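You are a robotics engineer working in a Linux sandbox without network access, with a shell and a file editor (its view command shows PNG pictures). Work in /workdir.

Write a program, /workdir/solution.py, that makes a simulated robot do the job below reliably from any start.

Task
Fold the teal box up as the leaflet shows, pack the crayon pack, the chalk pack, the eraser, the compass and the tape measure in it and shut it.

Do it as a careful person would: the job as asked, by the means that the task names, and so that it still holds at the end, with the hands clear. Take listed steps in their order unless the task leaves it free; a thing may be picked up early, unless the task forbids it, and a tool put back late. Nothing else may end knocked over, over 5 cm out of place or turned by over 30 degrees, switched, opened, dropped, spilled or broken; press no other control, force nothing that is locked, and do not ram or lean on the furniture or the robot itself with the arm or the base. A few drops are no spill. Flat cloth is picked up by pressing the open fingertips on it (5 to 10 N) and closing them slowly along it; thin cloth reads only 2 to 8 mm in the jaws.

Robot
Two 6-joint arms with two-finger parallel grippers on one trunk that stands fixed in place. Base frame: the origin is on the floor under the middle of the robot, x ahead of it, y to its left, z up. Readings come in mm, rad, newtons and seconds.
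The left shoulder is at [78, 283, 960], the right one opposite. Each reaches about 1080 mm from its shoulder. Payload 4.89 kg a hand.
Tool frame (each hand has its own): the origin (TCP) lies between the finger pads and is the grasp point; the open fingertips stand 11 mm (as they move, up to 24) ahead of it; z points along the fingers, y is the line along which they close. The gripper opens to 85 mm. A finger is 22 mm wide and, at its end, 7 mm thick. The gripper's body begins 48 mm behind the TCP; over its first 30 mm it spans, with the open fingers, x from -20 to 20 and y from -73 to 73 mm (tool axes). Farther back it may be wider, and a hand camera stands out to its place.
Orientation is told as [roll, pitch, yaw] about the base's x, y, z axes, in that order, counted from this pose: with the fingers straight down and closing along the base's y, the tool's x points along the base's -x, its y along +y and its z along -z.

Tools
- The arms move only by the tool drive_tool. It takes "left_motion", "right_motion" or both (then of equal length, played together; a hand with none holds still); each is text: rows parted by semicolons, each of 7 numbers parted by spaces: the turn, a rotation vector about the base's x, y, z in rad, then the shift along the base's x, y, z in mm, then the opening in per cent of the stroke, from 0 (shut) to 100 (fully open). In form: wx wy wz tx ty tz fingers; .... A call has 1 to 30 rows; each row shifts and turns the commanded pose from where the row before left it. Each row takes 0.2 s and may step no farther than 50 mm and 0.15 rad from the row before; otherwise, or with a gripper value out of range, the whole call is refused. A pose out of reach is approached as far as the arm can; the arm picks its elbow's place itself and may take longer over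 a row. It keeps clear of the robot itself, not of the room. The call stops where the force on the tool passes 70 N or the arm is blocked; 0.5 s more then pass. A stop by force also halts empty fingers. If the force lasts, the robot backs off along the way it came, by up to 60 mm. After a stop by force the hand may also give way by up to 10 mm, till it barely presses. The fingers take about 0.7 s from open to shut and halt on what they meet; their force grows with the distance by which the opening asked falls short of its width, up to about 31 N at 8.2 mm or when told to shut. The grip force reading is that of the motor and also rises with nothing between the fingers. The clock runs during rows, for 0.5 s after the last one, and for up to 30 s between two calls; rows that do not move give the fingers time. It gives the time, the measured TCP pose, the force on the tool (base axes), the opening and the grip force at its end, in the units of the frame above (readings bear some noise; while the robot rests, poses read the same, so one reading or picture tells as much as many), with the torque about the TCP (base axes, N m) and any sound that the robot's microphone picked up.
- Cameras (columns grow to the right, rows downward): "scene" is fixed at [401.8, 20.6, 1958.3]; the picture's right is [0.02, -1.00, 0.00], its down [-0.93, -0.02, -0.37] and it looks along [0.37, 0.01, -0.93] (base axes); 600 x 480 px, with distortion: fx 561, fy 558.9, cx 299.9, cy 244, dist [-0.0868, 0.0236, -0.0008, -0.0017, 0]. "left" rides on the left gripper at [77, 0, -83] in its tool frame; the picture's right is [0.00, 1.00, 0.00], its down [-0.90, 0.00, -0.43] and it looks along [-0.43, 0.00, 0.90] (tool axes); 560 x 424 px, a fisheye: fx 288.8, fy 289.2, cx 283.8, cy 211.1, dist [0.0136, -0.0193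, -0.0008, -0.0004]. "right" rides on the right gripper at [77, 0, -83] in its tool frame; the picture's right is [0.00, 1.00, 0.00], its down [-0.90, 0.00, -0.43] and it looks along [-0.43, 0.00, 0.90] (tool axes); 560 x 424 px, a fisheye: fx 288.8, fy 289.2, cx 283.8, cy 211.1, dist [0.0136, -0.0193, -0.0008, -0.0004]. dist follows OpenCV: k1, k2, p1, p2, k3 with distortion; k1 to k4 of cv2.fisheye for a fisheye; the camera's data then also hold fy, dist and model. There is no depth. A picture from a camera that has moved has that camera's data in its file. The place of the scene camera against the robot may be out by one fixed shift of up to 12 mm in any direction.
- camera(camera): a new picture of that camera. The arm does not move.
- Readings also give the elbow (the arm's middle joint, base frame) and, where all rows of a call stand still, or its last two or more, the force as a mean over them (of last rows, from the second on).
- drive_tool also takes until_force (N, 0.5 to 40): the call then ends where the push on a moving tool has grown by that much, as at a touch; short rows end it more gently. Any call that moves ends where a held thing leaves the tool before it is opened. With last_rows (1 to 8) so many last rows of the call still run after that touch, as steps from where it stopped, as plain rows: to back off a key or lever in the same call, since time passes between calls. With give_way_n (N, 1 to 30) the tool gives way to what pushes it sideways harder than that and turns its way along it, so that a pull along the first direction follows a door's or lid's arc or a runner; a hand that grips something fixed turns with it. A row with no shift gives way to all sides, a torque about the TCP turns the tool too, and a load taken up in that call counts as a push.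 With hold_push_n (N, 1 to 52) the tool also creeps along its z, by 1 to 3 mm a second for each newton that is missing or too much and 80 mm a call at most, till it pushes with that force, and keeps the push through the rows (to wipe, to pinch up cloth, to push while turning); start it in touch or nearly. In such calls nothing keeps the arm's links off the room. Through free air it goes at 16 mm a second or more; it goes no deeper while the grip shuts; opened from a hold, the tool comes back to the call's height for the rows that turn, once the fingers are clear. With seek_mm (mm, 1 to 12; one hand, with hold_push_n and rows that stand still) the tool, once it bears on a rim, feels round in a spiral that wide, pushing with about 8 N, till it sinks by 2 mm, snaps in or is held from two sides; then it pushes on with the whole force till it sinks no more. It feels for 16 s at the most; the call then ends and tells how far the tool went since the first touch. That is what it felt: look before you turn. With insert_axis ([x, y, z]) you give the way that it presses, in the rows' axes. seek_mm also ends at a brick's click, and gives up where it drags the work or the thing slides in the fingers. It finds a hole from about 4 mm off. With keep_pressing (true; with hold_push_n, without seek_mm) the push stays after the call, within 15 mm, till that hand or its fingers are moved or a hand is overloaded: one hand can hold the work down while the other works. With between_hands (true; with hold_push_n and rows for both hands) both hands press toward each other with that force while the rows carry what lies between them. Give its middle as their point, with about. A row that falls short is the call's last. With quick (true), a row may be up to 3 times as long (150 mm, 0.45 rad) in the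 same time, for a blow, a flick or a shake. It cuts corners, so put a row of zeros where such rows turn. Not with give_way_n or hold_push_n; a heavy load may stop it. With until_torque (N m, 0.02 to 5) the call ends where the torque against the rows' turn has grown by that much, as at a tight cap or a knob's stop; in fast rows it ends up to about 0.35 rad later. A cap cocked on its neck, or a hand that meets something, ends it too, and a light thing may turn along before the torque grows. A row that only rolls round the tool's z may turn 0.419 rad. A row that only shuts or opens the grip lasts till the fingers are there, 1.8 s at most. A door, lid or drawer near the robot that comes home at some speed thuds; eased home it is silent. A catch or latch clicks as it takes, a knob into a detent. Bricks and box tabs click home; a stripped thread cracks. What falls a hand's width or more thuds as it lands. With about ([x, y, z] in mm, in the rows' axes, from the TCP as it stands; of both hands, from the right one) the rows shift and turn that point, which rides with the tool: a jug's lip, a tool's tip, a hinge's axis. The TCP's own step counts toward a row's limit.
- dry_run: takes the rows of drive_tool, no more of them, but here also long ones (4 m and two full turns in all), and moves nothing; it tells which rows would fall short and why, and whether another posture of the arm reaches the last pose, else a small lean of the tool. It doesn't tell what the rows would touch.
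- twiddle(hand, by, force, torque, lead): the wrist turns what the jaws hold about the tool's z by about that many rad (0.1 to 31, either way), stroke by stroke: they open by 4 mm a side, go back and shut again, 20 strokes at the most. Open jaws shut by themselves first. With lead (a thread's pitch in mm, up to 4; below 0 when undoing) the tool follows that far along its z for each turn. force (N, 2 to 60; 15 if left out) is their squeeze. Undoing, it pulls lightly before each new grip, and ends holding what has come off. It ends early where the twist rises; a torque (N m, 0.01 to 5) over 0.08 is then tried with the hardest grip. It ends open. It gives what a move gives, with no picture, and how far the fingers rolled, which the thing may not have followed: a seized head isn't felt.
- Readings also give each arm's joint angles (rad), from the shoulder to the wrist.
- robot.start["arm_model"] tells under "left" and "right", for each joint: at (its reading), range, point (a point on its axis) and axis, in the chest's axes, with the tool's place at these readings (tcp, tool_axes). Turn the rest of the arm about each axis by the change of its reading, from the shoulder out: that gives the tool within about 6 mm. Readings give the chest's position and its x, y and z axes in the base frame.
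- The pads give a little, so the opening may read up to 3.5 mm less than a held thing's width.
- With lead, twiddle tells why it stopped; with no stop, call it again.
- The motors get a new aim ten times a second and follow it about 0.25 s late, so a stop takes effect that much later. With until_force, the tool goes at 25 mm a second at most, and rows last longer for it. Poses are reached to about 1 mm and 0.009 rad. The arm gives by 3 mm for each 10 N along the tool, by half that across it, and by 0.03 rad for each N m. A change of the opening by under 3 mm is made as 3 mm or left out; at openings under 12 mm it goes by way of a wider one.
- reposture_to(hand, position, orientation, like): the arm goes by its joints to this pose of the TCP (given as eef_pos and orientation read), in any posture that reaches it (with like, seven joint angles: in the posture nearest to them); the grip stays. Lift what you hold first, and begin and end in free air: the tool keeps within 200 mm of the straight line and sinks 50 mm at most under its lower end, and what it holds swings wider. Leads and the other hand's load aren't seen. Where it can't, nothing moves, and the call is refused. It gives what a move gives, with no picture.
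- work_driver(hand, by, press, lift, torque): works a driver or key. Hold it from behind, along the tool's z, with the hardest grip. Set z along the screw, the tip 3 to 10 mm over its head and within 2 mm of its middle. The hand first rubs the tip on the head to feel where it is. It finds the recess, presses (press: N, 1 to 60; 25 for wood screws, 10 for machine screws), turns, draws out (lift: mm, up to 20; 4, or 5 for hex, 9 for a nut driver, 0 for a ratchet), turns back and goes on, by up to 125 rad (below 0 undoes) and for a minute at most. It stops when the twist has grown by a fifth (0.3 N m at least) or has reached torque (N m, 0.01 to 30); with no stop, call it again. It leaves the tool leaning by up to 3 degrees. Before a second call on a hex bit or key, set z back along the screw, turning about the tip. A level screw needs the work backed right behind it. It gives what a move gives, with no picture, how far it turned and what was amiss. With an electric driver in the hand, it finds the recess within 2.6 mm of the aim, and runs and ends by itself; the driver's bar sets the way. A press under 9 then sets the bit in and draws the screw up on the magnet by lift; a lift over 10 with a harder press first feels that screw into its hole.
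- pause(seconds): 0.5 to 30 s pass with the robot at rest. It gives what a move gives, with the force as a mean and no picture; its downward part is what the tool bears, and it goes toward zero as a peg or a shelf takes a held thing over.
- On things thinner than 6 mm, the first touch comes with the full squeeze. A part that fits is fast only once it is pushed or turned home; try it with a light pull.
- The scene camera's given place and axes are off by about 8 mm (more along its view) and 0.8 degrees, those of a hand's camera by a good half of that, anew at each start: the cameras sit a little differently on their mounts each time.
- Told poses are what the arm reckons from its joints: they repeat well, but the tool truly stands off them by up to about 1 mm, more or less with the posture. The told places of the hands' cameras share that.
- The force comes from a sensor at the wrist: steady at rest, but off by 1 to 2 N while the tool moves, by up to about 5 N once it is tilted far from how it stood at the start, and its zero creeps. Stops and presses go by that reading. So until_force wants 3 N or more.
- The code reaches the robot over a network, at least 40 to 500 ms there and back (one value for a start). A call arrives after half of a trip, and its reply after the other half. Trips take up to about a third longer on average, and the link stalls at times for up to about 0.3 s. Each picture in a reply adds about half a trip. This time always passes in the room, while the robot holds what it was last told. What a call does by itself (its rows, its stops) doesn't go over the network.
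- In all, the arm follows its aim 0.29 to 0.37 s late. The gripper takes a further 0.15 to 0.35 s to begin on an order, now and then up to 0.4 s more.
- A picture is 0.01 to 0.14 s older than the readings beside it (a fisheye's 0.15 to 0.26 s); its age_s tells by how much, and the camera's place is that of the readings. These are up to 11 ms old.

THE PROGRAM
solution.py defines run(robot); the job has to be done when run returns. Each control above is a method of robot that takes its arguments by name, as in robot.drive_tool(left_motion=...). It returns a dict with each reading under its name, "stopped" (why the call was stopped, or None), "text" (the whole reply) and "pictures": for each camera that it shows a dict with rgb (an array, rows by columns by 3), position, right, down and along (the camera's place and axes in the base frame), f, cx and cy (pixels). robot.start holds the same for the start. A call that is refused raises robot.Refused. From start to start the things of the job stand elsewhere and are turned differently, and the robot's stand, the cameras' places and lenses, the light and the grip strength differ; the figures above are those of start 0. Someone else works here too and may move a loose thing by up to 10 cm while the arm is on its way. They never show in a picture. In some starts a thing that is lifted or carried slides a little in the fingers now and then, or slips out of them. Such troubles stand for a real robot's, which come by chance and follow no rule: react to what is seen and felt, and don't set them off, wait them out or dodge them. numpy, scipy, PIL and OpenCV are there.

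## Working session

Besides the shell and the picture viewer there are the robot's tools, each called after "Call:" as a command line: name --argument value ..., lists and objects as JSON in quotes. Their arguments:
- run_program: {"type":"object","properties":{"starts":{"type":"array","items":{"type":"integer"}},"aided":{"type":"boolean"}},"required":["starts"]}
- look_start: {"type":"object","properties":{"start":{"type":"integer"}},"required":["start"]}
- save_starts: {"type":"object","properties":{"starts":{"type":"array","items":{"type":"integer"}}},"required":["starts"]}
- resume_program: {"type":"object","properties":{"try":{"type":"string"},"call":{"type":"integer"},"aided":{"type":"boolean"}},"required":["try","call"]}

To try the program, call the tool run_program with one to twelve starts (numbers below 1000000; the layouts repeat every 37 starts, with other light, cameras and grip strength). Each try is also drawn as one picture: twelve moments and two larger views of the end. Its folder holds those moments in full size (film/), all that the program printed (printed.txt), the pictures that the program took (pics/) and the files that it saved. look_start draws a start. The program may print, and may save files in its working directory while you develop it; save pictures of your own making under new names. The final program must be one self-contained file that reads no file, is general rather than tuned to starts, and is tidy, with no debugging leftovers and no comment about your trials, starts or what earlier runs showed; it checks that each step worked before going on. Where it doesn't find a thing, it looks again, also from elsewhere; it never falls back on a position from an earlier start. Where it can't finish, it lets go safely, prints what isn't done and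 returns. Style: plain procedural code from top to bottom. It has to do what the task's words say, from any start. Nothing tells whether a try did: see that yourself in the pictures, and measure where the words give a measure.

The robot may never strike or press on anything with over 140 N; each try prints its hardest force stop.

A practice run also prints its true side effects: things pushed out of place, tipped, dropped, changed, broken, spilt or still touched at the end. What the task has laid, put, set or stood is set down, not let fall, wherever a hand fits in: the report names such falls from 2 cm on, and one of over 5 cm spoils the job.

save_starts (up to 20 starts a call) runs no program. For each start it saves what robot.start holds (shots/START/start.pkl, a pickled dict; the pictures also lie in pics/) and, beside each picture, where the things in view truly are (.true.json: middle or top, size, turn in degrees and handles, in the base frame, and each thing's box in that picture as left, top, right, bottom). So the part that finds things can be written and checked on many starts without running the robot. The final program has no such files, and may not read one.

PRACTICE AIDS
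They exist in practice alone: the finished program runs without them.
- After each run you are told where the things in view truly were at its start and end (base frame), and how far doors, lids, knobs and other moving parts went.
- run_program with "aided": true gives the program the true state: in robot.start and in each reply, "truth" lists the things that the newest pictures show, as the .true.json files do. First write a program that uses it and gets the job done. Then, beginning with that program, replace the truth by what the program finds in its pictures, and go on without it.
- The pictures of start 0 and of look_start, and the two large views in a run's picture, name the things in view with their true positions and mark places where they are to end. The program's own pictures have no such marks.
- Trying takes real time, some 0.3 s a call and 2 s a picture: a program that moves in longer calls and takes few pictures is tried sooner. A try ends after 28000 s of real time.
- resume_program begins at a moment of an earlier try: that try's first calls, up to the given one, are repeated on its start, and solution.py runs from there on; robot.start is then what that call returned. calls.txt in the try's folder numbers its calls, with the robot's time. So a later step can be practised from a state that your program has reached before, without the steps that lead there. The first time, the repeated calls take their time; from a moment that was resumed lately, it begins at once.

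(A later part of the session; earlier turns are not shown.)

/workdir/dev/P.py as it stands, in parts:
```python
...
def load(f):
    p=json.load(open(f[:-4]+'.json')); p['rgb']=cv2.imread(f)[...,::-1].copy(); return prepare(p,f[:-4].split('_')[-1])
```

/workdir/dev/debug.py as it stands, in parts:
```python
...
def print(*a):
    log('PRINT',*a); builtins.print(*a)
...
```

```bash
cd /workdir; cat dev/lib.py; cat dev/st.py
```

```text
import numpy as np, cv2, time
from scipy.spatial.transform import Rotation as Rot
np.set_printoptions(precision=1,suppress=True,linewidth=200)
R0=np.diag([-1.,1,-1]); D=np.pi/180
H=('left','right')
class G: pass
g=G()
import builtins
def print(*a):
    with open('log.txt','a') as f: builtins.print(*a,file=f)
def init(robot):
    g.robot=robot; g.r=robot.start; g.cmd={h:pose(h) for h in H}
    g.grip={h:(0 if g.r[h+'_opening']<6 and g.r[h+'_gripper_force']>10 else min(100,g.r[h+'_opening']/.85)) for h in H}
    g.T={}; upd(robot.start)
def upd(r):
    t=r.get('truth')
    if t:
        if isinstance(t,dict): t=t['things']
        g.now={x['name']:x for x in t}
        for x in t: g.T[x['name']]=x
def pose(h):
    r=g.r; return np.array(r[h+'_eef_pos']), Rot.from_euler('xyz',r[h+'_orientation']).as_matrix()@R0
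def force(h): return np.array(g.r[h+'_ft_force'])
def angles():
    return ' '.join(f"{n[9:].replace('left','L').replace('right','R').replace(' ','')}={t['now']:.0f}" for n,t in sorted(g.now.items()) if 'now' in t and abs(t['now'])>0.5)
def boxtxt():
    b=g.now.get('teal box'); return f"box {b['centre']} {b['yaw']} t{b['tilt']}" if b else ''
def cam(c):
    r=g.robot.camera(camera=c); upd(r); return r['pictures'][c]
def tiplen(gp):
    o=gp*.85
    return float(np.interp(o,[0,20,40,60,85],[24.5,24,22,18.5,11]))
def steps(h,way,mm,rad):
    p,R=g.cmd[h]; gp=g.grip[h]; out=[]
    for w in way:
        p1,R1=w[0],w[1]; gp=w[2] if len(w)>2 and w[2] is not None else gp
        out.append((np.asarray(p1,float)-p,Rot.from_matrix(R1@R.T).as_rotvec(),gp)); p,R=np.asarray(p1,float),R1
    return out
def move(ways,mm=45,rad=.14,tag="",sync=True,**kw):
    S={h:steps(h,w,mm,rad) for h,w in ways.items()}
    n=len(next(iter(S.values()))); rows={h:[] for h in S}
    for i in range(n):
        k=int(max(max(np.linalg.norm(S[h][i][0])/mm,np.linalg.norm(S[h][i][1])/rad) for h in S)-1e-6)+1
        for h in S:
            d,w,gp=S[h][i]; rows[h]+=[np.r_[w/k,d/k,gp]]*k
    N=len(next(iter(rows.values()))); ok=True
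    for a in range(0,N,30):
        r=g.robot.drive_tool(**{h+'_motion':';'.join(' '.join(f'{x:.5f}' for x in row) for row in rows[h][a:a+30]) for h in rows},**kw)
        g.r=r; upd(r)
        short=[l for l in r['text'].split('\n') if not l.startswith(('left_','right_','chest','clock','left joints','right joints'))]
        for h in rows:
            for row in rows[h][a:a+30]:
                p,R=g.cmd[h]; g.cmd[h]=(p+row[3:6],Rot.from_rotvec(row[:3]).as_matrix()@R); g.grip[h]=row[6]
        if r['stopped'] or any('out of reach' in s for s in short):
            for h in rows: g.cmd[h]=pose(h)
            ok=False; break
    for h in rows:
        if np.linalg.norm(pose(h)[0]-g.cmd[h][0])>3 and np.linalg.norm(force(h))<3 and sync: g.cmd[h]=(pose(h)[0],g.cmd[h][1])
    if 'hold_push_n' in kw or 'give_way_n' in kw:
        for h in rows: g.cmd[h]=pose(h)
    if tag is not None:
        print(f"[{g.r['clock']:.0f}] {tag}",*[f"{h[0]}: p{tobox(pose(h)[0])} e{pose(h)[0]-g.cmd[h][0]} F{g.B[:3,:3].T@force(h)} o{g.r[h+'_opening']}" for h in ways],angles(),boxtxt(),*[x[:110].replace('the force on the tool changed by as much as was asked; the commanded pose now lies on the row','UF')[:90] for x in short])
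    return ok
def setbox(c,yaw):
    g.B=np.eye(4); g.B[:3,:3]=Rot.from_euler('z',yaw).as_matrix(); g.B[:3,3]=[c[0],c[1],740]
def box_from_truth():
    T=g.T; b=T['teal box inside']; c=np.array(b['top'][:2]); a=b['yaw']*D
    ref={'teal box lid flap':(0,266),'teal box lid':(0,123),'teal box inner wall':(0,-133),'teal box left lid wing':(-97,194.7),'teal box right lid wing':(97,194.7),'teal box left back ear':(-126.2,71.6),'teal box right back ear':(126.2,71.6),'teal box left front ear':(-126.2,-75),'teal box right front ear':(126.2,-75),'teal box back wall':(0,75),'teal box front wall':(0,-78.2),'teal box wall top':(0,-126.2),'teal box left side':(-101.3,-1.7),'teal box right side':(101.3,-1.7)}
    A=[(0,0),(0,-1.6)];Bq=[c,T['teal box']['centre'][:2]]
    for n,v in ref.items():
        if n in T and abs(T[n]['pivot'][2]-741.2)<1: A.append(v);Bq.append(T[n]['pivot'][:2])
    A=np.array(A,float);Bq=np.array(Bq,float); a0=A-A.mean(0); b0=Bq-Bq.mean(0)
    if len(A)>3: a=np.arctan2((a0[:,0]*b0[:,1]-a0[:,1]*b0[:,0]).sum(),(a0*b0).sum())
    R=np.array([[np.cos(a),-np.sin(a)],[np.sin(a),np.cos(a)]]); c=Bq.mean(0)-R@A.mean(0)
    setbox(c,a); print('box',c,a/D,len(A))
def tobox(p): return g.B[:3,:3].T@(np.asarray(p)-g.B[:3,3])
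def W(p): return g.B[:3,:3]@np.asarray(p,float)+g.B[:3,3]
def ori(yaw=0,lean=(0,0)):
    """box frame; yaw deg about own axis; lean: wrist leans toward (du,dv), length = degrees"""
    return g.B[:3,:3]@Rot.from_rotvec(np.array([-lean[1],lean[0],0])*D).as_matrix()@Rot.from_euler('z',yaw*D).as_matrix()@R0
def tip(p,R,gp=0,off=(0,0)):
    """pose that puts the tool point (off x, off y, tip) at box point p"""
    return (W(p)-R@np.array([off[0],off[1],tiplen(gp)]),R,gp)
def rel(h,d,gp=None):
    p,R=g.cmd[h]; return (p+g.B[:3,:3]@np.asarray(d,float),R,gp)
from lib import *
Z=np.array([0,0,1.]); U=np.array([1.,0,0]); V=np.array([0,1.,0])
L,R='left','right'
def lean(h,a,du=0,yaw=0): return ori(yaw,(du,a if h==L else -a))
def corner(p,Rm,dirs,gp=0):
    """pose with the shut fingertip reaching just to box point p along each of dirs (orthogonal)"""
    Rb=g.B[:3,:3].T@Rm; p=np.array(p,float)
    for n in dirs:
        n=np.asarray(n,float); p=p-n*(11*abs(n@Rb[:,0])+6*abs(n@Rb[:,1]))
    return tip(p,Rm,gp)
def up(h,z=110):
    p,Rm=g.cmd[h]; p=p.copy(); p[2]=max(p[2],740+z); return (p,Rm)
def hold(h,u,v,F=45,a=30,du=0):
    Rm=lean(h,a,du)
    move({h:[up(h),corner((u,v,90),Rm,[-Z]),corner((u,v,5),Rm,[-Z])]},tag=None)
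    move({h:[g.cmd[h]]*6},hold_push_n=F,keep_pressing=True,insert_axis=[0,0,-1],tag='hold')
def wait(s):
    if s>=.5: g.r=g.robot.pause(seconds=s); upd(g.r)
def arcpt(H0,out,Lp,th,Rm,pre=0,h=7):
    c,s=np.cos(th*D),np.sin(th*D)
    if th<=60: a,z=Lp*c+1.5*s-pre,max(.5,1.5+Lp*s-1.5*c-h)
    else: r=Lp-8; a,z=r*c+1.5*s+max(0,c)*8,1.5+r*s-1.5*c
    return corner(H0+out*a+Z*z,Rm,[-out,-Z])
def crack(h,H0,out,Lp,Rm,F=22,th=33):
    H0=np.array(H0,float)
    move({h:[up(h),corner(H0+out*(Lp+5)+Z*80,Rm,[-out,-Z]),corner(H0+out*(Lp+5)+Z*4,Rm,[-out,-Z])]},tag=None)
    move({h:[rel(h,(0,0,-8))]},mm=2,until_force=4,tag='table')
    move({h:[rel(h,-out*5-Z*.7)]},tag=None)
    p0=g.cmd[h][0]; Bm=g.B[:3,:3]
    way=[g.cmd[h]]*5+[(p0+Bm@(-out*Lp*(1-np.cos(t*D))+Z*(Lp*np.sin(t*D)+2)),Rm) for t in np.linspace(th/6,th,6)]
    move({h:way},hold_push_n=F,insert_axis=list(Bm@-out),tag='crack')
    move({h:[rel(h,out*4-Z*5),corner(H0+out*(Lp+5)+Z*8,Rm,[-out,-Z]),corner(H0+out*(Lp+4)+Z*.5,Rm,[-out,-Z])]},tag='released')
def bend(h,H0,out,Lp,Rm,over,dwell,th0=8):
    H0=np.array(H0,float)
    ths=list(np.arange(th0,60,6))+list(np.linspace(60,over,9))
    move({h:[arcpt(H0,out,Lp,t,Rm,pre=3) for t in ths]},tag='bent')
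    wait(dwell); print('  dwelt',angles(),force(h))
    move({h:[arcpt(H0,out,Lp,t,Rm) for t in np.linspace(over,65,5)]+[up(h,100)]*0},tag=None)
    move({h:[up(h,100)]},tag='free')
def ear(h,su,sv,over,dwell,Rm,z=26,r=42):
    H0=np.array([su*101.3,-75 if sv<0 else 71.5,z])
    def at(t,rr=r):
        d=sv*V*np.cos(t*D)-su*U*np.sin(t*D); n=-sv*V*np.sin(t*D)-su*U*np.cos(t*D)
        return corner(H0+d*rr-n*1.5,Rm,[n])
    s=at(-48)
    move({h:[up(h),(s[0]+Z*70,Rm,0),s]},tag=None)
    move({h:[at(t) for t in np.linspace(-30,over,15)]},tag='ear')
    wait(dwell); print('  dwelt',angles())
    move({h:[at(t) for t in np.linspace(over,60,5)]},tag=None)
    move({h:[up(h,100)]},tag='free')
def drag(c,yaw):
    way={}; pts={R:(0,-40),L:(0,215)}
    for h in H:
        Rm=lean(h,20); way[h]=[up(h),corner((*pts[h],60),Rm,[-Z]),corner((*pts[h],6),Rm,[-Z]),corner((*pts[h],0),Rm,[-Z])]
    move(way,tag='dragdown')
    c0=g.B[:2,3].copy(); y0=np.arctan2(g.B[1,0],g.B[0,0]); way={h:[] for h in H}
    for t in np.linspace(0,1,13)[1:]:
        setbox(c0+(np.array(c)-c0)*t,y0+(yaw-y0)*t)
        for h in H: way[h].append(corner((*pts[h],0),lean(h,20),[-Z]))
    move(way,tag='dragged')
    move({h:[up(h,150)] for h in H},tag=None)
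def relook():
    g.T={}; cam('scene'); box_from_truth()

def park(h,z=150):
    move({h:[up(h,z)]},tag=None)
    p,Rm=g.cmd[h]; v=330 if h==L else -230
    move({h:[tip((-20,v,z),lean(h,10))]},tag=None)

def liftchain(h,H0,out,Lp,Rm,F=8,th=40):
    H0=np.array(H0,float)
    move({h:[up(h),corner(H0+out*(Lp+5)+Z*80,Rm,[-out,-Z]),corner(H0+out*(Lp+5)+Z*4,Rm,[-out,-Z])]},tag=None)
    move({h:[rel(h,(0,0,-8))]},mm=2,until_force=4,tag='table')
    move({h:[rel(h,-out*4-Z*.7)]},tag='at')
    p0=g.cmd[h][0]; Bm=g.B[:3,:3]
    way=[g.cmd[h]]*5+[(p0+Bm@(-out*Lp*(1-np.cos(t*D))+Z*(Lp*np.sin(t*D))),Rm) for t in np.linspace(th/8,th,8)]
    move({h:way},hold_push_n=F,insert_axis=list(Bm@-out),tag='lift')
def jaw(pt,w,a,side=1,u=0,h=R):
    """pose with the tip edge of the pad on that side (+1: toward +v) at (v,z); opening w, wrist leaning a toward -v"""
    Rm=ori(0,(0,-a)); return tip((u,pt[0],pt[1]),Rm,w/.85,off=(0,side*w/2))
def liftchain(h,H0,out,Lp,Rm,F=11,th=42,n=8,trace=False):
    H0=np.array(H0,float); Bm=g.B[:3,:3]
    move({h:[up(h),corner(H0+out*(Lp+6)+Z*80,Rm,[-out,-Z]),corner(H0+out*(Lp+6)+Z*5,Rm,[-out,-Z]),corner(H0+out*(Lp+6)-Z*.3,Rm,[-out,-Z]),corner(H0+out*(Lp-2)-Z*.3,Rm,[-out,-Z])]},tag='at',sync=False)
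    for k in range(4):
        f=force(h)@(Bm@out)
        if f>F-2: break
        move({h:[rel(h,-out*min(4,(F-f)/2))]},tag='more',sync=False)
    p0=g.cmd[h][0]
    way=[(p0+Bm@(-out*Lp*(1-np.cos(t*D))+Z*(Lp*np.sin(t*D))),Rm) for t in np.linspace(th/n,th,n)]
    if trace:
        for w in way: move({h:[w]},tag='lift',sync=False)
    else: move({h:way},tag='lift',sync=False)
def crack2(h,H0,out,Lp,Rm,F=20,th=48,n=8,trace=False):
    H0=np.array(H0,float); Bm=g.B[:3,:3]
    move({h:[up(h),corner(H0+out*(Lp+6)+Z*80,Rm,[-out,-Z]),corner(H0+out*(Lp+6)+Z*5,Rm,[-out,-Z]),*[corner(H0+out*(Lp+6)-Z*.8,Rm,[-out,-Z])]*4,corner(H0+out*(Lp)-Z*.8,Rm,[-out,-Z]),corner(H0+out*(Lp-7)-Z*.8,Rm,[-out,-Z])]},tag='at',sync=False)
    for k in range(4):
        f=force(h)@(Bm@out)
        if f>F-3: break
        move({h:[rel(h,-out*min(5,(F-f)/2))]},tag='more',sync=False)
    p0=g.cmd[h][0]; r=Lp-F/2.9
    way=[(p0+Bm@(-out*r*(1-np.cos(t*D))+Z*(r*np.sin(t*D))),Rm) for t in np.linspace(th/n,th,n)]
    if trace:
        for w in way: move({h:[w]},tag='crack',sync=False)
    else: move({h:way},tag='crack',sync=False)
    move({h:[rel(h,(out*np.cos(th*D)+Z*np.sin(th*D))*14),corner(H0+out*(Lp+8)+Z*30,Rm,[-out,-Z]),corner(H0+out*(Lp+6)+Z*.5,Rm,[-out,-Z])]},tag='released')

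def front_up():
    Rm=ori(90); H0=np.array((0,-78.2,0)); out=-V; h=R
    crack2(R,(0,-133,0),out,45,Rm,F=20,th=55)
    move({h:[corner(H0+out*(98*np.cos(t*D)-3)+Z*(98*np.sin(t*D)-9),Rm,[V,-Z]) for t in (8,14,20,27,34,41,48,55)]+[corner((0,v,z),Rm,[V,-Z]) for v,z in ((-120,76),(-100,79),(-82,80))]},tag='up')
    move({R:[jaw((-84,78),0,25)]},tag='turned')
def nudge(h,su,Rm,th=89):
    n=-su*U; a=101.3+1.5+40*np.cos(th*D)
    move({h:[up(h),corner((su*120,-5,100),Rm,[n,-Z]),corner((su*120,-5,36),Rm,[n,-Z]),corner((su*110,-5,36),Rm,[n,-Z]),*[corner((su*(a-.5),-5,36),Rm,[n,-Z])]*3]},tag='nudge')
    move({h:[corner((su*115,-5,36),Rm,[n,-Z]),up(h)]},tag='nudged')
def topcrease(trace=True):
    Rm=lean(R,25)
    def at(t,e,r,pre):
        f=(t+e)*D; n=np.array([0,np.cos(f),-np.sin(f)])
        P=np.array([0,-78+6.8*np.sin(t*D)+r*np.sin(f),49.5+6.8*np.cos(t*D)+r*np.cos(f)])
        return corner(P+n*(pre-1.5),Rm,[n])
    move({R:[corner((0,-92,68),Rm,[V])]},tag='low')
    for t,e,pre in ((0,20,0),(10,25,3),(20,28,5),(35,28,6),(50,28,6),(65,28,6),(80,25,7),(90,20,7)):
        move({R:[at(t,e,13,pre)]},tag=f'top{t}',sync=False)
    wait(2)
def say():
    t=g.r['text'].split('chest axes')[-1].split(']]')[-1].strip()
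    if t: print('   ',t[:200])
def roll():
    move({R:[jaw((-62,58),0,20),jaw((-56,66),0,10),jaw((-54,67),0,0)]},tag='slid')
    move({R:[jaw((-54,67),w,0) for w in (15,30,45,60,60,60)]},tag='opened')
    move({R:[jaw((-50,66),60,12),jaw((-44,63),56,25)]},tag='tilted')
    for v,z,w,a in ((-39,52,47,25),(-40,42,44,24),(-43,33,40,22),(-48,26,34,18),(-55,21,26,12),(-62,18,18,5)):
        move({R:[jaw((v,z),w,a)]},tag=f'roll{v},{z}',sync=False); say()
    cam('right'); cam('left')
    p=jaw((-79.7,17),13,0,-1)
    move({R:[p]*2},tag='13'); say()
    p=jaw((-79.7,17),9,0,-1)
    move({R:[(p[0],p[1],0)]*4},tag='pinch'); say()
def go(ways,tag,**kw):
    for k in range(3):
        if move(ways,tag=None,sync=False,**kw) or 'left the tool' not in str(g.r['stopped']): break
        ways={h:w[-1:] for h,w in ways.items()}
    h=next(iter(ways))
    print(f"[{g.r['clock']:.0f}] {tag} p{tobox(pose(h)[0])} F{g.B[:3,:3].T@force(h)} o{g.r[h+'_opening']}",angles(),boxtxt(),'x%d'%k if k else '',g.r['stopped'] or '')
    t=g.r['text'].split('chest axes')[-1].split(']]')[-1].strip()
    if t and not g.r['stopped']: print('   ',t[:200])
def rollpt(f,r,gap=.3,dz=0):
    a=float(np.interp(f,[110,174],[25,0])); s,c=np.sin(f*D),np.cos(f*D)
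    P=(-71.8+r*s-1.5*c,51.8+r*c+1.5*s+dz)
    return jaw(P,(P[0]+79.7+gap)/np.cos(a*D),a)
def rollpt(f,r,u=0,C=(-74,54.5),gap=.3):
    a=float(np.interp(f,[110,174],[25,0])); s,c=np.sin(f*D),np.cos(f*D)
    P=(C[0]+r*s-1.5*c,C[1]+r*c+1.5*s)
    return jaw(P,min(60,(P[0]+79.7+gap)/np.cos(a*D)),a,u=u)
def roll1(u):
    move({R:[jaw((-84,78),0,25,u=u)]},tag='along')
    go({R:[jaw((-84,79),w,25,u=u) for w in (15,30,45,60,60)]},'opened')
    go({R:[jaw(p,60,25,u=u) for p in ((-78,80),(-65,81),(-55,77),(-47,70))]},'lean')
    for f,r in ((78,33),(92,33),(105,33),(118,33),(130,33),(142,33),(153,33),(164,33)):
        go({R:[rollpt(f,r,u)]*2},f'roll{f}')
    go({R:[jaw((-79.7,19),12.5,0,-1,u=u)]*3},'12.5')
def lidpt(a,b,s,n=0):
    """point s along the lid, n off its outer face; back wall at a, lid at b"""
    t=(a+b)*D
    return np.array([0,75+48*np.cos(a*D)+s*np.cos(t)+n*np.sin(t),1.5+48*np.sin(a*D)+s*np.sin(t)-n*np.cos(t)])
def lidnorm(a,b):
    t=(a+b)*D; return np.array([0,-np.sin(t),np.cos(t)])
def unhold(h):
    move({h:[rel(h,(0,0,15))]},tag=None); g.cmd[h]=(pose(h)[0],g.cmd[h][1])
def flapgrip(a,ln,gp,r=18):
    f=(90-ln)*D
    return tip(lidpt(a,0,143)+np.array([0,np.cos(f),np.sin(f)])*r,ori(0,(0,ln)),gp)
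def straddle(b,a=88,lam=27,w=85,back=0):
    """left jaws open: rear finger behind the back wall, front finger on the lid"""
    Rm=ori(0,(0,lam)); v1=76.5+42*np.cos(a*D)+back; v2=v1-w*np.cos(lam*D)
    Hh=lidpt(a,b,0,1.5); z2=Hh[2]+(Hh[1]-v2)*np.tan((180-a-b)*D)
    return tip((0,v2,z2),Rm,w/.85,off=(0,-w/2))
def flappt(b,f,r,Rm,a=88,pre=0):
    t=(a+b+f)*D; n=np.array([0,-np.sin(t),np.cos(t)])
    return corner(lidpt(a,b,143)+np.array([0,np.cos(t),np.sin(t)])*r+n*(pre-1.5),Rm,[n])
def straddle(b,a=88,w=85,z1=33,back=0):
    P1=np.array([76.5+(z1-1.5)/np.tan(a*D)+back,z1]); Hh=lidpt(a,b,0,1.5)[1:]; d=np.array([np.cos((a+b)*D),np.sin((a+b)*D)])
    q=Hh-P1; s=-q@d+np.sqrt((q@d)**2-q@q+w*w); P2=Hh+s*d
    Rm=ori(0,(0,np.arctan2(P2[1]-P1[1],P1[0]-P2[0])/D))
    return tip((0,*P2),Rm,w/.85,off=(0,-w/2))
def tuck(rho,psi,Rm,Hh=(77,49.5)):
    return tip((0,Hh[0]+rho*np.cos(psi*D),Hh[1]+rho*np.sin(psi*D)),Rm,0,off=(0,6.5))
```

```bash
cd /workdir; grep -h -A3 "dragdown" runs/0[0-4]*/log.txt | cut -c1-250 | head -40; grep -h -B1 -A4 " at " runs/02[1-9]*/log.txt runs/03*/log.txt runs/04[0-3]*/log.txt | cut -c1-200 | head -70
```

```text
[3] dragdown l: p[  0.  223.5  27.1] e[0.1 0.1 2. ] F[-0.8 -0.   4.3] o0.0 r: p[ -0.  -48.4  27. ] e[-0.  -0.   1.9] F[-0.2  0.5  3.3] o0.0  box [812.0, -67.0, 741.0] 0.0 t0
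[6] dragged l: p[  1.  222.8  26.9] e[ 1.  -0.6  1.8] F[2.4 0.8 5. ] o0.0 r: p[  0.5 -49.3  27.1] e[ 0.5 -0.9  2. ] F[ 2.9 -1.2  3.8] o0.0  box [759.0, -56.0, 741.0] 0.0 t0
box [758.5 -54. ] 0.3386545544449174 11
[13] hold l: p[-9.5 27.2 24.5] e[0. 0. 0.] F[-11.8   4.7  43.8] o0.0  box [759.0, -56.0, 741.0] 0.0 t0
--
[8] dragdown l: p[  0.6 222.7  26.3] e[ 0.8 -0.3  1.2] F[-1.5  0.2  3.7] o0.0 r: p[ -0.1 -48.6  26.1] e[ 0.1 -0.3  1. ] F[-0.1  0.4  2.2] o0.0  box [842.0, 27.0, 741.0] 31.0 t0
[11] dragged l: p[  0.5 223.3  26.3] e[ 0.5 -0.1  1.2] F[-3.2 -1.2  4. ] o0.0 r: p[  0.6 -48.8  26.1] e[ 0.6 -0.4  1. ] F[1.3 0.3 1.1] o0.0  box [831.0, 30.0, 741.0] 21.0 t0
[15] off l: p[-149.3  350.2  223.9] e[ 0.7  0.2 -0.6] F[-0.7 -0.4 -0.2] o0.0 r: p[-150.2 -350.5  223.9] e[-0.2 -0.5 -0.6] F[-0.7  0.4  0.2] o0.0  box [831.0, 30.0, 741.0] 21.0 t0
box [830.2  31.6] 21.456811389045047 11
--
[7] dragdown l: p[ -0.9 223.3  26.7] e[-0.9 -0.4  1.6] F[1.  0.8 3.1] o0.0 r: p[ -1.3 -48.1  26.4] e[-1.3 -0.2  1.3] F[-1.3  2.   3.7] o0.0  box [833.0, 74.0, 741.0] 21.0 t0
[10] dragged l: p[ -1.8 223.9  26.3] e[-1.8  0.6  1.2] F[-3.8  1.   6.3] o0.0 r: p[ -0.4 -49.7  26.4] e[-0.4 -1.3  1.3] F[1.3 0.5 4. ] o0.0  box [817.0, 76.0, 741.0] 15.0 t0
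[14] off l: p[-151.2  350.1  224.6] e[-1.2  0.1  0.1] F[-0.8 -0.2 -0.9] o0.0 r: p[-151.4 -350.   224.1] e[-1.4  0.  -0.4] F[-0.4  0.4 -0.3] o0.0  box [817.0, 76.0, 742.0] 15.0 t0
box [816.9  77.1] 14.899490978861648 11
--
[7] dragdown l: p[  0.8 223.9  27.3] e[0.6 0.8 2.2] F[1.3 0.1 2.6] o0.0 r: p[  0.5 -48.5  26.8] e[0.6 0.  1.7] F[-2.1  1.7  5.6] o0.0  box [825.0, -159.0, 741.0] 18.0 t0
[10] dragged l: p[ -0.2 224.2  26.8] e[-0.2  0.8  1.7] F[-2.2 -1.8  4.8] o0.0 r: p[  1.3 -49.6  27. ] e[ 1.3 -1.2  1.9] F[ 3.1 -1.8  5.1] o0.0  box [797.0, -141.0, 741.0] 9.0 t0
[14] off l: p[-150.8  350.6  224.5] e[-0.8  0.6  0. ] F[0.7 0.3 0.1] o0.0 r: p[-150.5 -350.7  224. ] e[-0.5 -0.7 -0.5] F[ 0.  -0.7 -0.2] o0.0  box [797.0, -140.0, 742.0] 9.0 t0
box [ 796.7 -138.7] 9.081765263487139 11
--
[7] dragdown l: p[ -0.8 223.2  25.9] e[-0.8 -0.1  0.8] F[-0.7 -1.1  0.7] o0.0 r: p[  0.3 -48.5  26.3] e[ 0.2 -0.2  1.2] F[-0.8 -0.1  1.9] o0.0  box [814.0, 27.0, 741.0] -9.0 t0
[10] dragged l: p[  0.3 223.5  25.5] e[0.3 0.2 0.4] F[-0.1  0.6  2.7] o0.0 r: p[  0.1 -49.1  26.2] e[ 0.1 -0.7  1.1] F[ 1.3 -1.9  4.3] o0.0  box [787.0, 27.0, 741.0] -7.0 t0
[14] off l: p[-150.9  349.6  224.4] e[-0.9 -0.4 -0.1] F[-0.2 -0.7  0.1] o0.0 r: p[-150.3 -350.2  224.5] e[-0.3 -0.2  0. ] F[0.2 0.3 0.4] o0.0  box [787.0, 27.0, 741.0] -7.0 t0
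box [787.4  28.8] -7.054075649250336 11
[14] hold l: p[-9.5 27.5 24.5] e[0. 0. 0.] F[-12.4   4.6  43.3] o0.0  box [759.0, -56.0, 741.0] 0.0 t0
[17] at r: p[159.7 -25.1  27.7] e[5.4 0.2 3.8] F[21.7  4.3 -0.8] o0.0 Rside=3 box [759.0, -56.0, 741.0] 0.0 t0
[21] crack r: p[139.8 -24.7  55.7] e[0.3 0.6 0. ] F[ 0.9  0.8 -1.2] o0.0 Rside=6 box [759.0, -56.0, 741.0] 0.0 t0
[22] released r: p[167.6 -24.6  25.4] e[0.3 0.8 0.2] F[ 1.   0.7 -1. ] o0.0 Rside=6 box [759.0, -56.0, 741.0] 0.0 t0
[27] bent r: p[ 79.  -25.2  50.6] e[4.7 0.2 8.9] F[ 9.   0.7 13.4] o0.0 Rbackear=-17 Rfrontear=-17 Rside=144 box [759.0, -56.0, 741.0] 0.0 t0
  dwelt Rbackear=-48 Rfrontear=-48 Rside=152 [ 4.3 -0.1  6.7]
--
box [762.6 -54.7] 0.24834881153578497 8
[133] at r: p[  -0.7 -187.7   24.6] e[-0.7 -5.7  0.9] F[  0.8 -17.5   2.1] o0.0 Lbackear=87 Lfrontear=76 Lside=86 Rbackear=86 Rside=84 box [764.0, -55.0, 741.0] 0.0 t0
[136] crack r: p[   0.2 -170.1   60.8] e[ 0.2 -4.3  5.9] F[ -0.8 -15.1  11. ] o0.0 innerwall=38 Lbackear=87 Lfrontear=76 Lside=86 Rbackear=86 Rside=84 walltop=14 box [764.0, -53.0, 741.0] 0.0 t0
[138] released r: p[   0.3 -193.9   24.5] e[ 0.3  1.1 -0.5] F[0.9 0.1 0. ] o0.0 innerwall=15 Lbackear=87 Lside=86 Rbackear=86 Rside=84 walltop=1 box [764.0, -53.0, 741.0] 0.0 t0
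[141] up r: p[  0.1 -91.7 105.9] e[0.1 1.3 1.4] F[ 1.2 -2.2  2.5] o0.0 frontwall=72 innerwall=30 Lbackear=87 Lfrontear=86 Lside=81 Rbackear=86 Rfrontear=86 walltop=11 box [764.0, -54.0, 741.0] 0.0 t0
[144] turned r: p[  0.  -93.7 100. ] e[ 0.   0.7 -0.2] F[ 0.4 -0.9 -0.3] o0.0 frontwall=79 innerwall=22 Lbackear=87 Lfrontear=87 Lside=81 Rbackear=86 Rfrontear=87 walltop=7 box [764.0, -54.0, 741.0] 0
--
box [763.3 -54.1] 0.14868841277384762 7
[148] at r: p[   1.  -188.    24.6] e[ 1.  -6.   0.9] F[  0.2 -19.3   2.3] o0.0 Lbackear=84 Lside=89 Rbackear=82 Rfrontear=88 Rside=91 box [764.0, -54.0, 741.0] 0.0 t0
[150] crack r: p[   1.3 -167.4   57.3] e[ 1.3 -1.6  2.4] F[ 1.  -8.3  4.5] o0.0 innerwall=44 Lbackear=84 Lside=89 Rbackear=82 Rfrontear=88 Rside=91 walltop=13 box [764.0, -53.0, 741.0] 0.0 t0
[152] released r: p[   0.9 -193.1   25. ] e[0.9 1.9 0. ] F[ 0.3 -0.2  0.3] o0.0 innerwall=18 Lbackear=84 Lside=89 Rbackear=82 Rside=91 walltop=1 box [764.0, -53.0, 741.0] 0.0 t0
[155] up r: p[  1.2 -91.4 107.3] e[1.2 1.6 2.8] F[ 0.4 -2.8  3.6] o0.0 frontwall=66 innerwall=41 Lbackear=84 Lfrontear=88 Rbackear=82 Rfrontear=88 Rside=90 walltop=13 box [764.0, -53.0, 741.0] 0.0 t0
[158] turned r: p[  1.2 -93.1 100.5] e[1.1 1.3 0.3] F[-0.2 -1.3  0.2] o0.0 frontwall=77 innerwall=28 Lbackear=84 Lfrontear=89 Rbackear=82 Rfrontear=89 Rside=90 walltop=7 box [764.0, -54.0, 741.0] 0.0 
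--
[230] hold r: p[  0.  144.7  24. ] e[0. 0. 0.] F[-10.8  -3.3  38.9] o0.0 Lbackear=84 Lside=91 Rbackear=82 Rside=91 box [763.0, -65.0, 741.0] 2.0 t0
[234] at l: p[147.3 222.6  27.6] e[5.3 0.4 3.7] F[19.2 -0.8  1. ] o0.0 Lbackear=84 Lside=91 Rbackear=82 Rlidwing=4 Rside=91 box [763.0, -64.0, 742.0] 2.0 t0
[236] crack l: p[132.4 222.7  55.3] e[2.5 0.5 5.2] F[10.6  0.3  5.9] o0.0 Lbackear=84 Lside=91 Rbackear=82 Rlidwing=51 Rside=91 box [763.0, -64.0, 742.0] 2.0 t0
[238] released l: p[154.5 222.2  26.6] e[-0.5 -0.2  1.4] F[0.2 0.4 1.5] o0.0 Lbackear=84 Lside=91 Rbackear=82 Rlidwing=22 Rside=91 box [763.0, -64.0, 742.0] 2.0 t0
[242] bent l: p[ 76.  222.1  39.8] e[-0.5 -0.3  3.6] F[0.3 0.2 4.1] o0.0 Lbackear=84 Lside=91 Rbackear=82 Rlidwing=157 Rside=91 box [763.0, -64.0, 742.0] 2.0 t0
  dwelt Lbackear=84 Lside=91 Rbackear=82 Rlidwing=158 Rside=91 [0.3 0.4 3.6]
[254] free l: p[126.5 222.  101. ] e[-0.1 -0.4  1. ] F[0.2 0.5 0.3] o0.0 Lbackear=84 Lside=91 Rbackear=82 Rlidwing=94 Rside=91 box [763.0, -64.0, 742.0] 2.0 t0
[258] at l: p[-146.1  222.5   24. ] e[-4.1  0.   0.1] F[-10.9   1.7   2.9] o0.0 Lbackear=84 Lside=91 Rbackear=82 Rlidwing=94 Rside=91 box [764.0, -64.0, 742.0] 2.0 t0
[259] more l: p[-143.3  222.9   24.1] e[-5.9  0.3  0.2] F[-17.5   3.3   3.4] o0.0 Lbackear=84 Lside=90 Rbackear=82 Rlidwing=94 Rside=91 box [765.0, -64.0, 742.0] 2.0 t0
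[262] crack l: p[-129.9  223.    53.3] e[-4.6  0.5  3.2] F[-15.    4.6   9.8] o0.0 Lbackear=84 Llidwing=48 Lside=90 Rbackear=82 Rlidwing=94 Rside=91 box [765.0, -65.0, 742.0] 2.0 t0
[263] released l: p[-155.4  222.    26.3] e[-0.4 -0.4  1.1] F[0.7 0.8 1.6] o0.0 Lbackear=84 Llidwing=20 Lside=90 Rbackear=82 Rlidwing=94 Rside=91 box [765.0, -65.0, 742.0] 2.0 t0
[268] bent l: p[-76.3 222.2  36.8] e[ 0.2 -0.2  0.6] F[0.4 0.7 0.6] o0.0 Lbackear=84 Llidwing=20 Lside=90 Rbackear=82 Rlidwing=94 Rside=91 box [765.0, -64.0, 742.0] 2.0 t0
--
cam dir [-0.  1.  0.]
[285] at l: p[ -0.6 315.7  24.8] e[-0.8  5.7  1.1] F[-0.9 14.6  2.2] o0.0 Lbackear=84 Llidwing=20 Lside=90 Rbackear=82 Rlidwing=94 Rside=90 box [765.0, -64.0, 742.0] 2.0 t0
[286] more l: p[ -0.5 314.9  24.7] e[-0.8  8.6  1. ] F[-3.8 22.9  4.7] o0.0 Lbackear=84 Llidwing=20 Lside=90 Rbackear=82 Rlidwing=94 Rside=90 box [765.0, -65.0, 742.0] 2.0 t0
[288] crack l: p[ -0.3 297.6  50.9] e[-0.4  2.8  2.4] F[-0.1  8.   5. ] o0.0 Lbackear=84 Llidwing=20 Lside=90 lidflap=57 Rbackear=82 Rlidwing=94 Rside=90 box [765.0, -66.0, 742.0] 2.0 t0
[290] released l: p[ -0.3 322.8  25.1] e[-0.3 -0.2  0.1] F[0.1 0.9 0.1] o0.0 Lbackear=84 Llidwing=20 Lside=90 lidflap=26 Rbackear=82 Rlidwing=94 Rside=90 box [765.0, -66.0, 742.0] 2.0 t0
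[294] bent l: p[ -0.4 244.6  34.2] e[-0.4 -1.   2.3] F[-1.6 -0.1  3.8] o0.0 Lbackear=84 Llidwing=20 Lside=90 lidflap=167 Rbackear=82 Rlidwing=94 Rside=90 box [765.0, -66.0, 742.0] 2.0 t0
--
[389] b90 p[  0.2 -31.  104.7] F[-14.5  18.1  56.6] o0.0 backwall=91 frontwall=89 innerwall=85 Lfrontear=90 Llidwing=98 Lside=90 lid=73 lidflap=95 Rlidwing=94 walltop=95 box [765.0, -65.0, 741.0] 2.0 
[390] b93 p[  2.2 -29.9 105.5] F[0.2 3.2 8. ] o0.0 backwall=89 frontwall=89 innerwall=85 Lfrontear=90 Llidwing=98 Lside=90 lid=75 lidflap=93 Rlidwing=94 walltop=94 box [767.0, -66.0, 741.0] 1.0 t0  st
[392] off p[ -0.2 -28.6 112. ] F[0.4 1.  0.9] o0.0 backwall=89 frontwall=89 innerwall=86 Lfrontear=90 Llidwing=98 Lside=90 lid=72 lidflap=94 Rlidwing=94 walltop=94 box [767.0, -66.0, 741.0] 1.0 t0  
    stops so far: 1, the hardest at 70 N
```

```bash
cd /workdir; cut -c1-200 runs/046_start31/log.txt | sed -n 76,130p; python3 - <<'E'
import pickle
d=pickle.load(open('/workdir/shots/0/start.pkl','rb')); print(d['text'][:1500]); print(d.keys())
E
```

```text
 m83 184s pry:613 l[166.8  24.2  30.4] F[0.8 1.5 0.6] o0.0  d(0.2,1.5,-0.4) 
 m84 186s pry:615 l[158.8  25.7  26.3] F[15.3  1.  -0.1] o0.0 Fs=2 d(0.2,1.5,-0.4) 
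 m85 187s pry:620 l[150.3  24.4  25.8] F[2.1 1.3 2.8] o0.0  d(-0.8,1.5,-0.4) 
 m86 188s pry:620 l[145.7  25.   26. ] F[2.8 2.5 3.1] o0.0  d(-0.8,1.5,-0.4) 
 m87 189s pry:620 l[140.8  24.9  25.7] F[3.  1.5 3.7] o0.0  d(-0.8,1.5,-0.4) 
 m88 190s pry:620 l[135.8  24.8  25.7] F[3.2 1.6 3.6] o0.0  d(-0.8,1.5,-0.4) 
 m89 193s pry:622 l[120.4  24.1  56.2] F[1.2 1.5 0.4] o0.0  d(0.2,1.5,-0.4) 
 m90 194s pry:623 l[168.9  24.9  55. ] F[0.4 1.7 0.2] o0.0  d(0.2,1.5,-0.4) 
 m91 200s bend:635 l[74.3 25.  41.8] F[1.3 1.2 0.4] o0.0  d(0.2,1.5,-0.4) 
 m93 213s bend:637 l[155.6  24.8 110.2] F[0.8 1.4 0. ] o0.0  d(0.3,2.5,-0.4) 
 m94 216s fold:651 l[-17.5 123.9 238.8] F[0.8 0.5 0.1] o0.0  d(0.3,2.5,-0.4) 
LOOK 95 216s fold:651 (768,112,4.5) d(0.0,2.3,-0.5) Fs=-1 Ffe=1 Fbe=0
 m96 220s pry:613 l[166.8  24.1  30.1] F[0.8 1.7 0.4] o0.0  d(0.0,2.3,-0.5) 
 m97 222s pry:615 l[158.4  25.3  26.4] F[17.4 -0.4  0.4] o0.0 Fs=2 d(0.0,2.3,-0.5) 
 m98 223s pry:620 l[151.2  24.7  26. ] F[2.8 1.4 2.8] o0.0  d(0.0,2.3,0.5) 
 m99 224s pry:620 l[146.6  24.9  25.9] F[3.4 1.7 4.3] o0.0  d(0.0,2.3,0.5) 
 m100 225s pry:620 l[141.4  24.8  25.7] F[3.3 1.6 3.5] o0.0  d(0.0,2.3,0.5) 
 m101 226s pry:620 l[137.   24.7  25.8] F[3.5 1.2 3.7] o0.0  d(0.0,2.3,0.5) 
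 m102 229s pry:622 l[121.3  25.2  55.9] F[ 0.7  1.3 -0.2] o0.0  d(0.0,2.3,0.5) 
 m103 230s pry:623 l[168.3  24.6  54.9] F[0.6 1.8 0.4] o0.0  d(0.0,2.3,0.5) 
 m104 236s bend:635 l[74.7 24.4 41.1] F[0.6 1.6 0.8] o0.0  d(0.0,2.3,0.5) 
 m106 249s bend:637 l[155.1  24.4 109.8] F[0.7 1.3 0. ] o0.0  d(0.0,2.3,0.5) 
 m107 252s fold:651 l[-17.4 124.2 238.6] F[ 0.8  0.4 -0.3] o0.0  d(0.0,2.3,0.5) 
LOOK 108 252s fold:651 (768,112,4.6) d(0.1,2.2,0.4) Fs=-2/0 Ffe=1 Fbe=0
 m109 256s pry:613 l[166.3  24.8  30.3] F[1.1 1.7 0.2] o0.0  d(0.1,2.2,0.4) 
 m110 258s pry:615 l[158.7  25.2  26.4] F[18.2 -0.3  0.2] o0.0 Fs=2 d(0.1,2.2,0.4) 
 m111 259s pry:620 l[157.5  25.7  26.8] F[23.3  0.   0.9] o0.0 Fs=2 d(-0.9,2.3,0.4) 
 m112 262s pry:622 l[136.3  25.   55.1] F[1.  1.5 0.5] o0.0  d(-0.9,2.3,0.4) 
 m113 263s pry:623 l[168.   24.4  54.7] F[0.9 1.3 0.4] o0.0  d(-0.9,2.3,0.4) 
 m114 269s bend:635 l[74.9 24.1 41.6] F[1.1 1.4 0.3] o0.0 Fs=1 d(-0.9,2.3,0.4) 
 m116 282s bend:637 l[155.1  24.4 109.8] F[0.7 1.2 0.1] o0.0 Fs=1 d(0.1,2.2,0.4) 
 m117 285s fold:651 l[-17.9 123.3 238.8] F[ 1.1  1.  -0.3] o0.0 Fs=1 d(0.1,2.2,0.4) 
LOOK 118 285s fold:651 (768,112,4.8) d(0.3,1.8,0.2) Fs=-1 Ffe=1 Fbe=1
PRINT Stopped: the far side does not keep its fold ['    fold(worker, end + " side", V * v, 48.5, lean(worker, 25), 84, 160, 10, seen_from)', '    ~~~~^^^^^^^^^^^^^^^^^^^^^^^^^^^^^^^^^^^^^^^^^^^^^^^^^
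clock: 0.0
left_eef_pos: [716.4, 369.2, 1008.7]
left_orientation: [0.0, 0.0, 0.0]
left_ft_force: [0.0, 0.0, 0.0]
left_wrist_torque: [0.0, 0.0, 0.0]
left_opening: 85.0
left_gripper_force: 0.1
left_joint angles: [-0.127, 0.4, 0.0, 1.429, 1.829, 1.571, -0.127]
left_elbow: [225.1, 433.8, 1350.9]
right_eef_pos: [392.9, -610.9, 1004.2]
right_orientation: [0.0, 0.002, 0.0]
right_ft_force: [0.0, 0.0, 0.0]
right_wrist_torque: [0.0, 0.0, 0.0]
right_opening: 85.0
right_gripper_force: 0.1
right_joint angles: [-0.878, -0.267, 0.0, 2.159, 1.89, 1.571, -0.876]
right_elbow: [-6.2, -328.9, 1370.1]
chest position: [0.1, -0.1, 960.0]
chest axes: [[1.0, 0.0, 0.0], [0.0, 1.0, 0.0], [0.0, 0.0, 1.0]]
dict_keys(['stopped', 'text', 'clock', 'left_eef_pos', 'left_orientation', 'left_ft_force', 'left_wrist_torque', 'left_opening', 'left_gripper_force', 'left_joint angles', 'left_elbow', 'right_eef_pos', 'right_orientation', 'right_ft_force', 'right_wrist_torque', 'right_opening', 'right_gripper_force', 'right_joint angles', 'right_elbow', 'chest position', 'chest axes', 'pictures', 'arm_model'])
```

```bash
cd /workdir; cat dev/geo.py; cat dev/room.py | head -40; cat dev/kin.py
```

```text
import json,pickle,numpy as np,collections
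def truth(i):
    T={}
    for c in ('scene','left','right'):
        for t in json.load(open(f'/workdir/shots/{i}/pics/000_{c}.true.json'))['things']: T[t['name']]=t
    return T
if __name__=='__main__':
    acc=collections.defaultdict(lambda:collections.defaultdict(list))
    for i in range(37):
        T=truth(i); b=T['teal box inside']; 
        a=np.radians(b['yaw'])
        c=np.array(b['top'][:2])
        if 'teal box lid flap' in T:
            d=np.array(T['teal box lid flap']['centre'][:2])-c; a=np.arctan2(d[1],d[0])-np.pi/2
        R=np.array([[np.cos(a),np.sin(a)],[-np.sin(a),np.cos(a)]])
        for n,t in T.items():
            if n.startswith('teal'):
                for k in ('centre','pivot'):
                    if k in t: acc[n][k].append(np.r_[R@(np.array(t[k][:2])-c),t[k][2]])
                if 'handles' in t: acc[n]['h'].append(np.r_[R@(np.array(t['handles'][0][:2])-c),0])
                if 'axis' in t: acc[n]['axis'].append(np.r_[R@np.array(t['axis'][:2]),0]); acc[n]['so'].append(t['shut_open'])
    for n in acc:
        print(n,len(acc[n]['centre']),{k:np.round(np.median(v,0),1).tolist() for k,v in acc[n].items() if len(v)})
    print(truth(1))
import sys; sys.path.insert(0,'/workdir/dev')
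from geo import truth
import numpy as np, cv2
N=['crayon pack','chalk pack','eraser','compass','tape measure']
half=np.array([(75,-181),(103,-133),(150,-133),(150,126),(138,175),(138,250),(81,306)],float)
out=np.vstack([half,half[::-1]*(-1,1)])
def rect(t):
    a=np.radians(t['yaw']); R=np.array([[np.cos(a),-np.sin(a)],[np.sin(a),np.cos(a)]])
    return np.array([(i,j) for i in (-.5,0,.5) for j in (-.5,0,.5)])*t['size'][:2]@R.T+t['centre'][:2]
def clear(c,a,pts):
    R=np.array([[np.cos(a),-np.sin(a)],[np.sin(a),np.cos(a)]]); P=(out@R.T+c).astype(np.float32)
    return min(-cv2.pointPolygonTest(P,(float(p[0]),float(p[1])),True) for p in pts)
for i in range(37):
    T=truth(i); b=T['teal box']; c0=np.array(b['centre'][:2]); a0=np.radians(b['yaw']); m=1 if abs(a0)<1.6 else -1
    its={n:T[n] for n in N if n in T}; pts=np.vstack([rect(t) for t in its.values()])
    a1=0 if m>0 else np.pi; x=min(c0[0],765)
    res=[]
    for y in range(-130,21,30):
        c1=np.array([x,m*y]); res.append(min(clear(c0+(c1-c0)*t,a0+(a1-a0)*t,pts) for t in np.linspace(.3,1,8)))
    far=[(n[:4],int(np.hypot(t['centre'][0]-78,abs(t['centre'][1])-283))) for n,t in its.items() if np.hypot(t['centre'][0]-78,abs(t['centre'][1])-283)>860]
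    print(i,c0.astype(int),int(b['yaw']),len(its),'c0 %d'%clear(c0,a0,pts),np.round(res).astype(int),''.join('L' if t['centre'][1]>c0[1] else 'R' for t in its.values()),far)
import numpy as np, pickle
from scipy.spatial.transform import Rotation as Rot
AM=pickle.load(open('/workdir/shots/3/start.pkl','rb'))['arm_model']
R0=np.diag([-1.,1,-1]); D=np.pi/180
IDX=[0,1,3,4,5,6]
def rotm(a,t):
    K=np.array([[0,-a[2],a[1]],[a[2],0,-a[0]],[-a[1],a[0],0]]); return np.eye(3)+np.sin(t)*K+(1-np.cos(t))*K@K
def fk(h,q):
    m=AM[h]; R=np.eye(3); t=np.array([0,0,960.]); pts=[];ax=[]
    for k,i in enumerate(IDX):
        a=np.array(m['axis'][i]); a/=np.linalg.norm(a); p=np.array(m['point'][i])
        pts.append(R@p+t); ax.append(R@a)
        Q=rotm(a,q[k]-m['at'][i]); t=t+R@(p-Q@p); R=R@Q
    return R@np.array(m['tcp'])+t, R@np.array(m['tool_axes']).T, np.array(pts), np.array(ax)
def ik(h,p,R,q0=None):
    m=AM[h]; lo,hi=np.array(m['range'])[IDX].T
    q=np.array(m['at'])[IDX] if q0 is None else q0.copy()
    for it in range(80):
        p1,R1,pts,ax=fk(h,q); e=np.r_[(p-p1)/300,Rot.from_matrix(R@R1.T).as_rotvec()]
        if np.linalg.norm(e)<1e-4: break
        J=np.r_[np.cross(ax,p1-pts).T/300,ax.T]
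        dq=J.T@np.linalg.solve(J@J.T+1e-3*np.eye(6),e); dq*=min(1,.3/np.abs(dq).max()); q=np.clip(q+dq,lo,hi)
    return q,np.linalg.norm(e)*300
def ori(yaw=0,lean=(0,0)):
    return Rot.from_rotvec(np.array([-lean[1],lean[0],0])*D).as_matrix()@Rot.from_euler('z',yaw*D).as_matrix()@R0
if __name__=='__main__':
    for lean in [(0,0),(0,-15),(0,-30),(0,-45),(-10,-30),(-15,0),(-30,0),(15,0),(0,15)]:
        R=ori(0,lean); row=[]
        for y in (-300,-200,-100,0,100,200,300):
            q=None;best=0
            for x in range(600,1200,10):
                q,e=ik('right',np.array([x,y,740.])-R[:,2]*24,R,q)
                if e>1 or q[2]<.25: break
                best=x
            row.append(best)
        print(lean,row)
```

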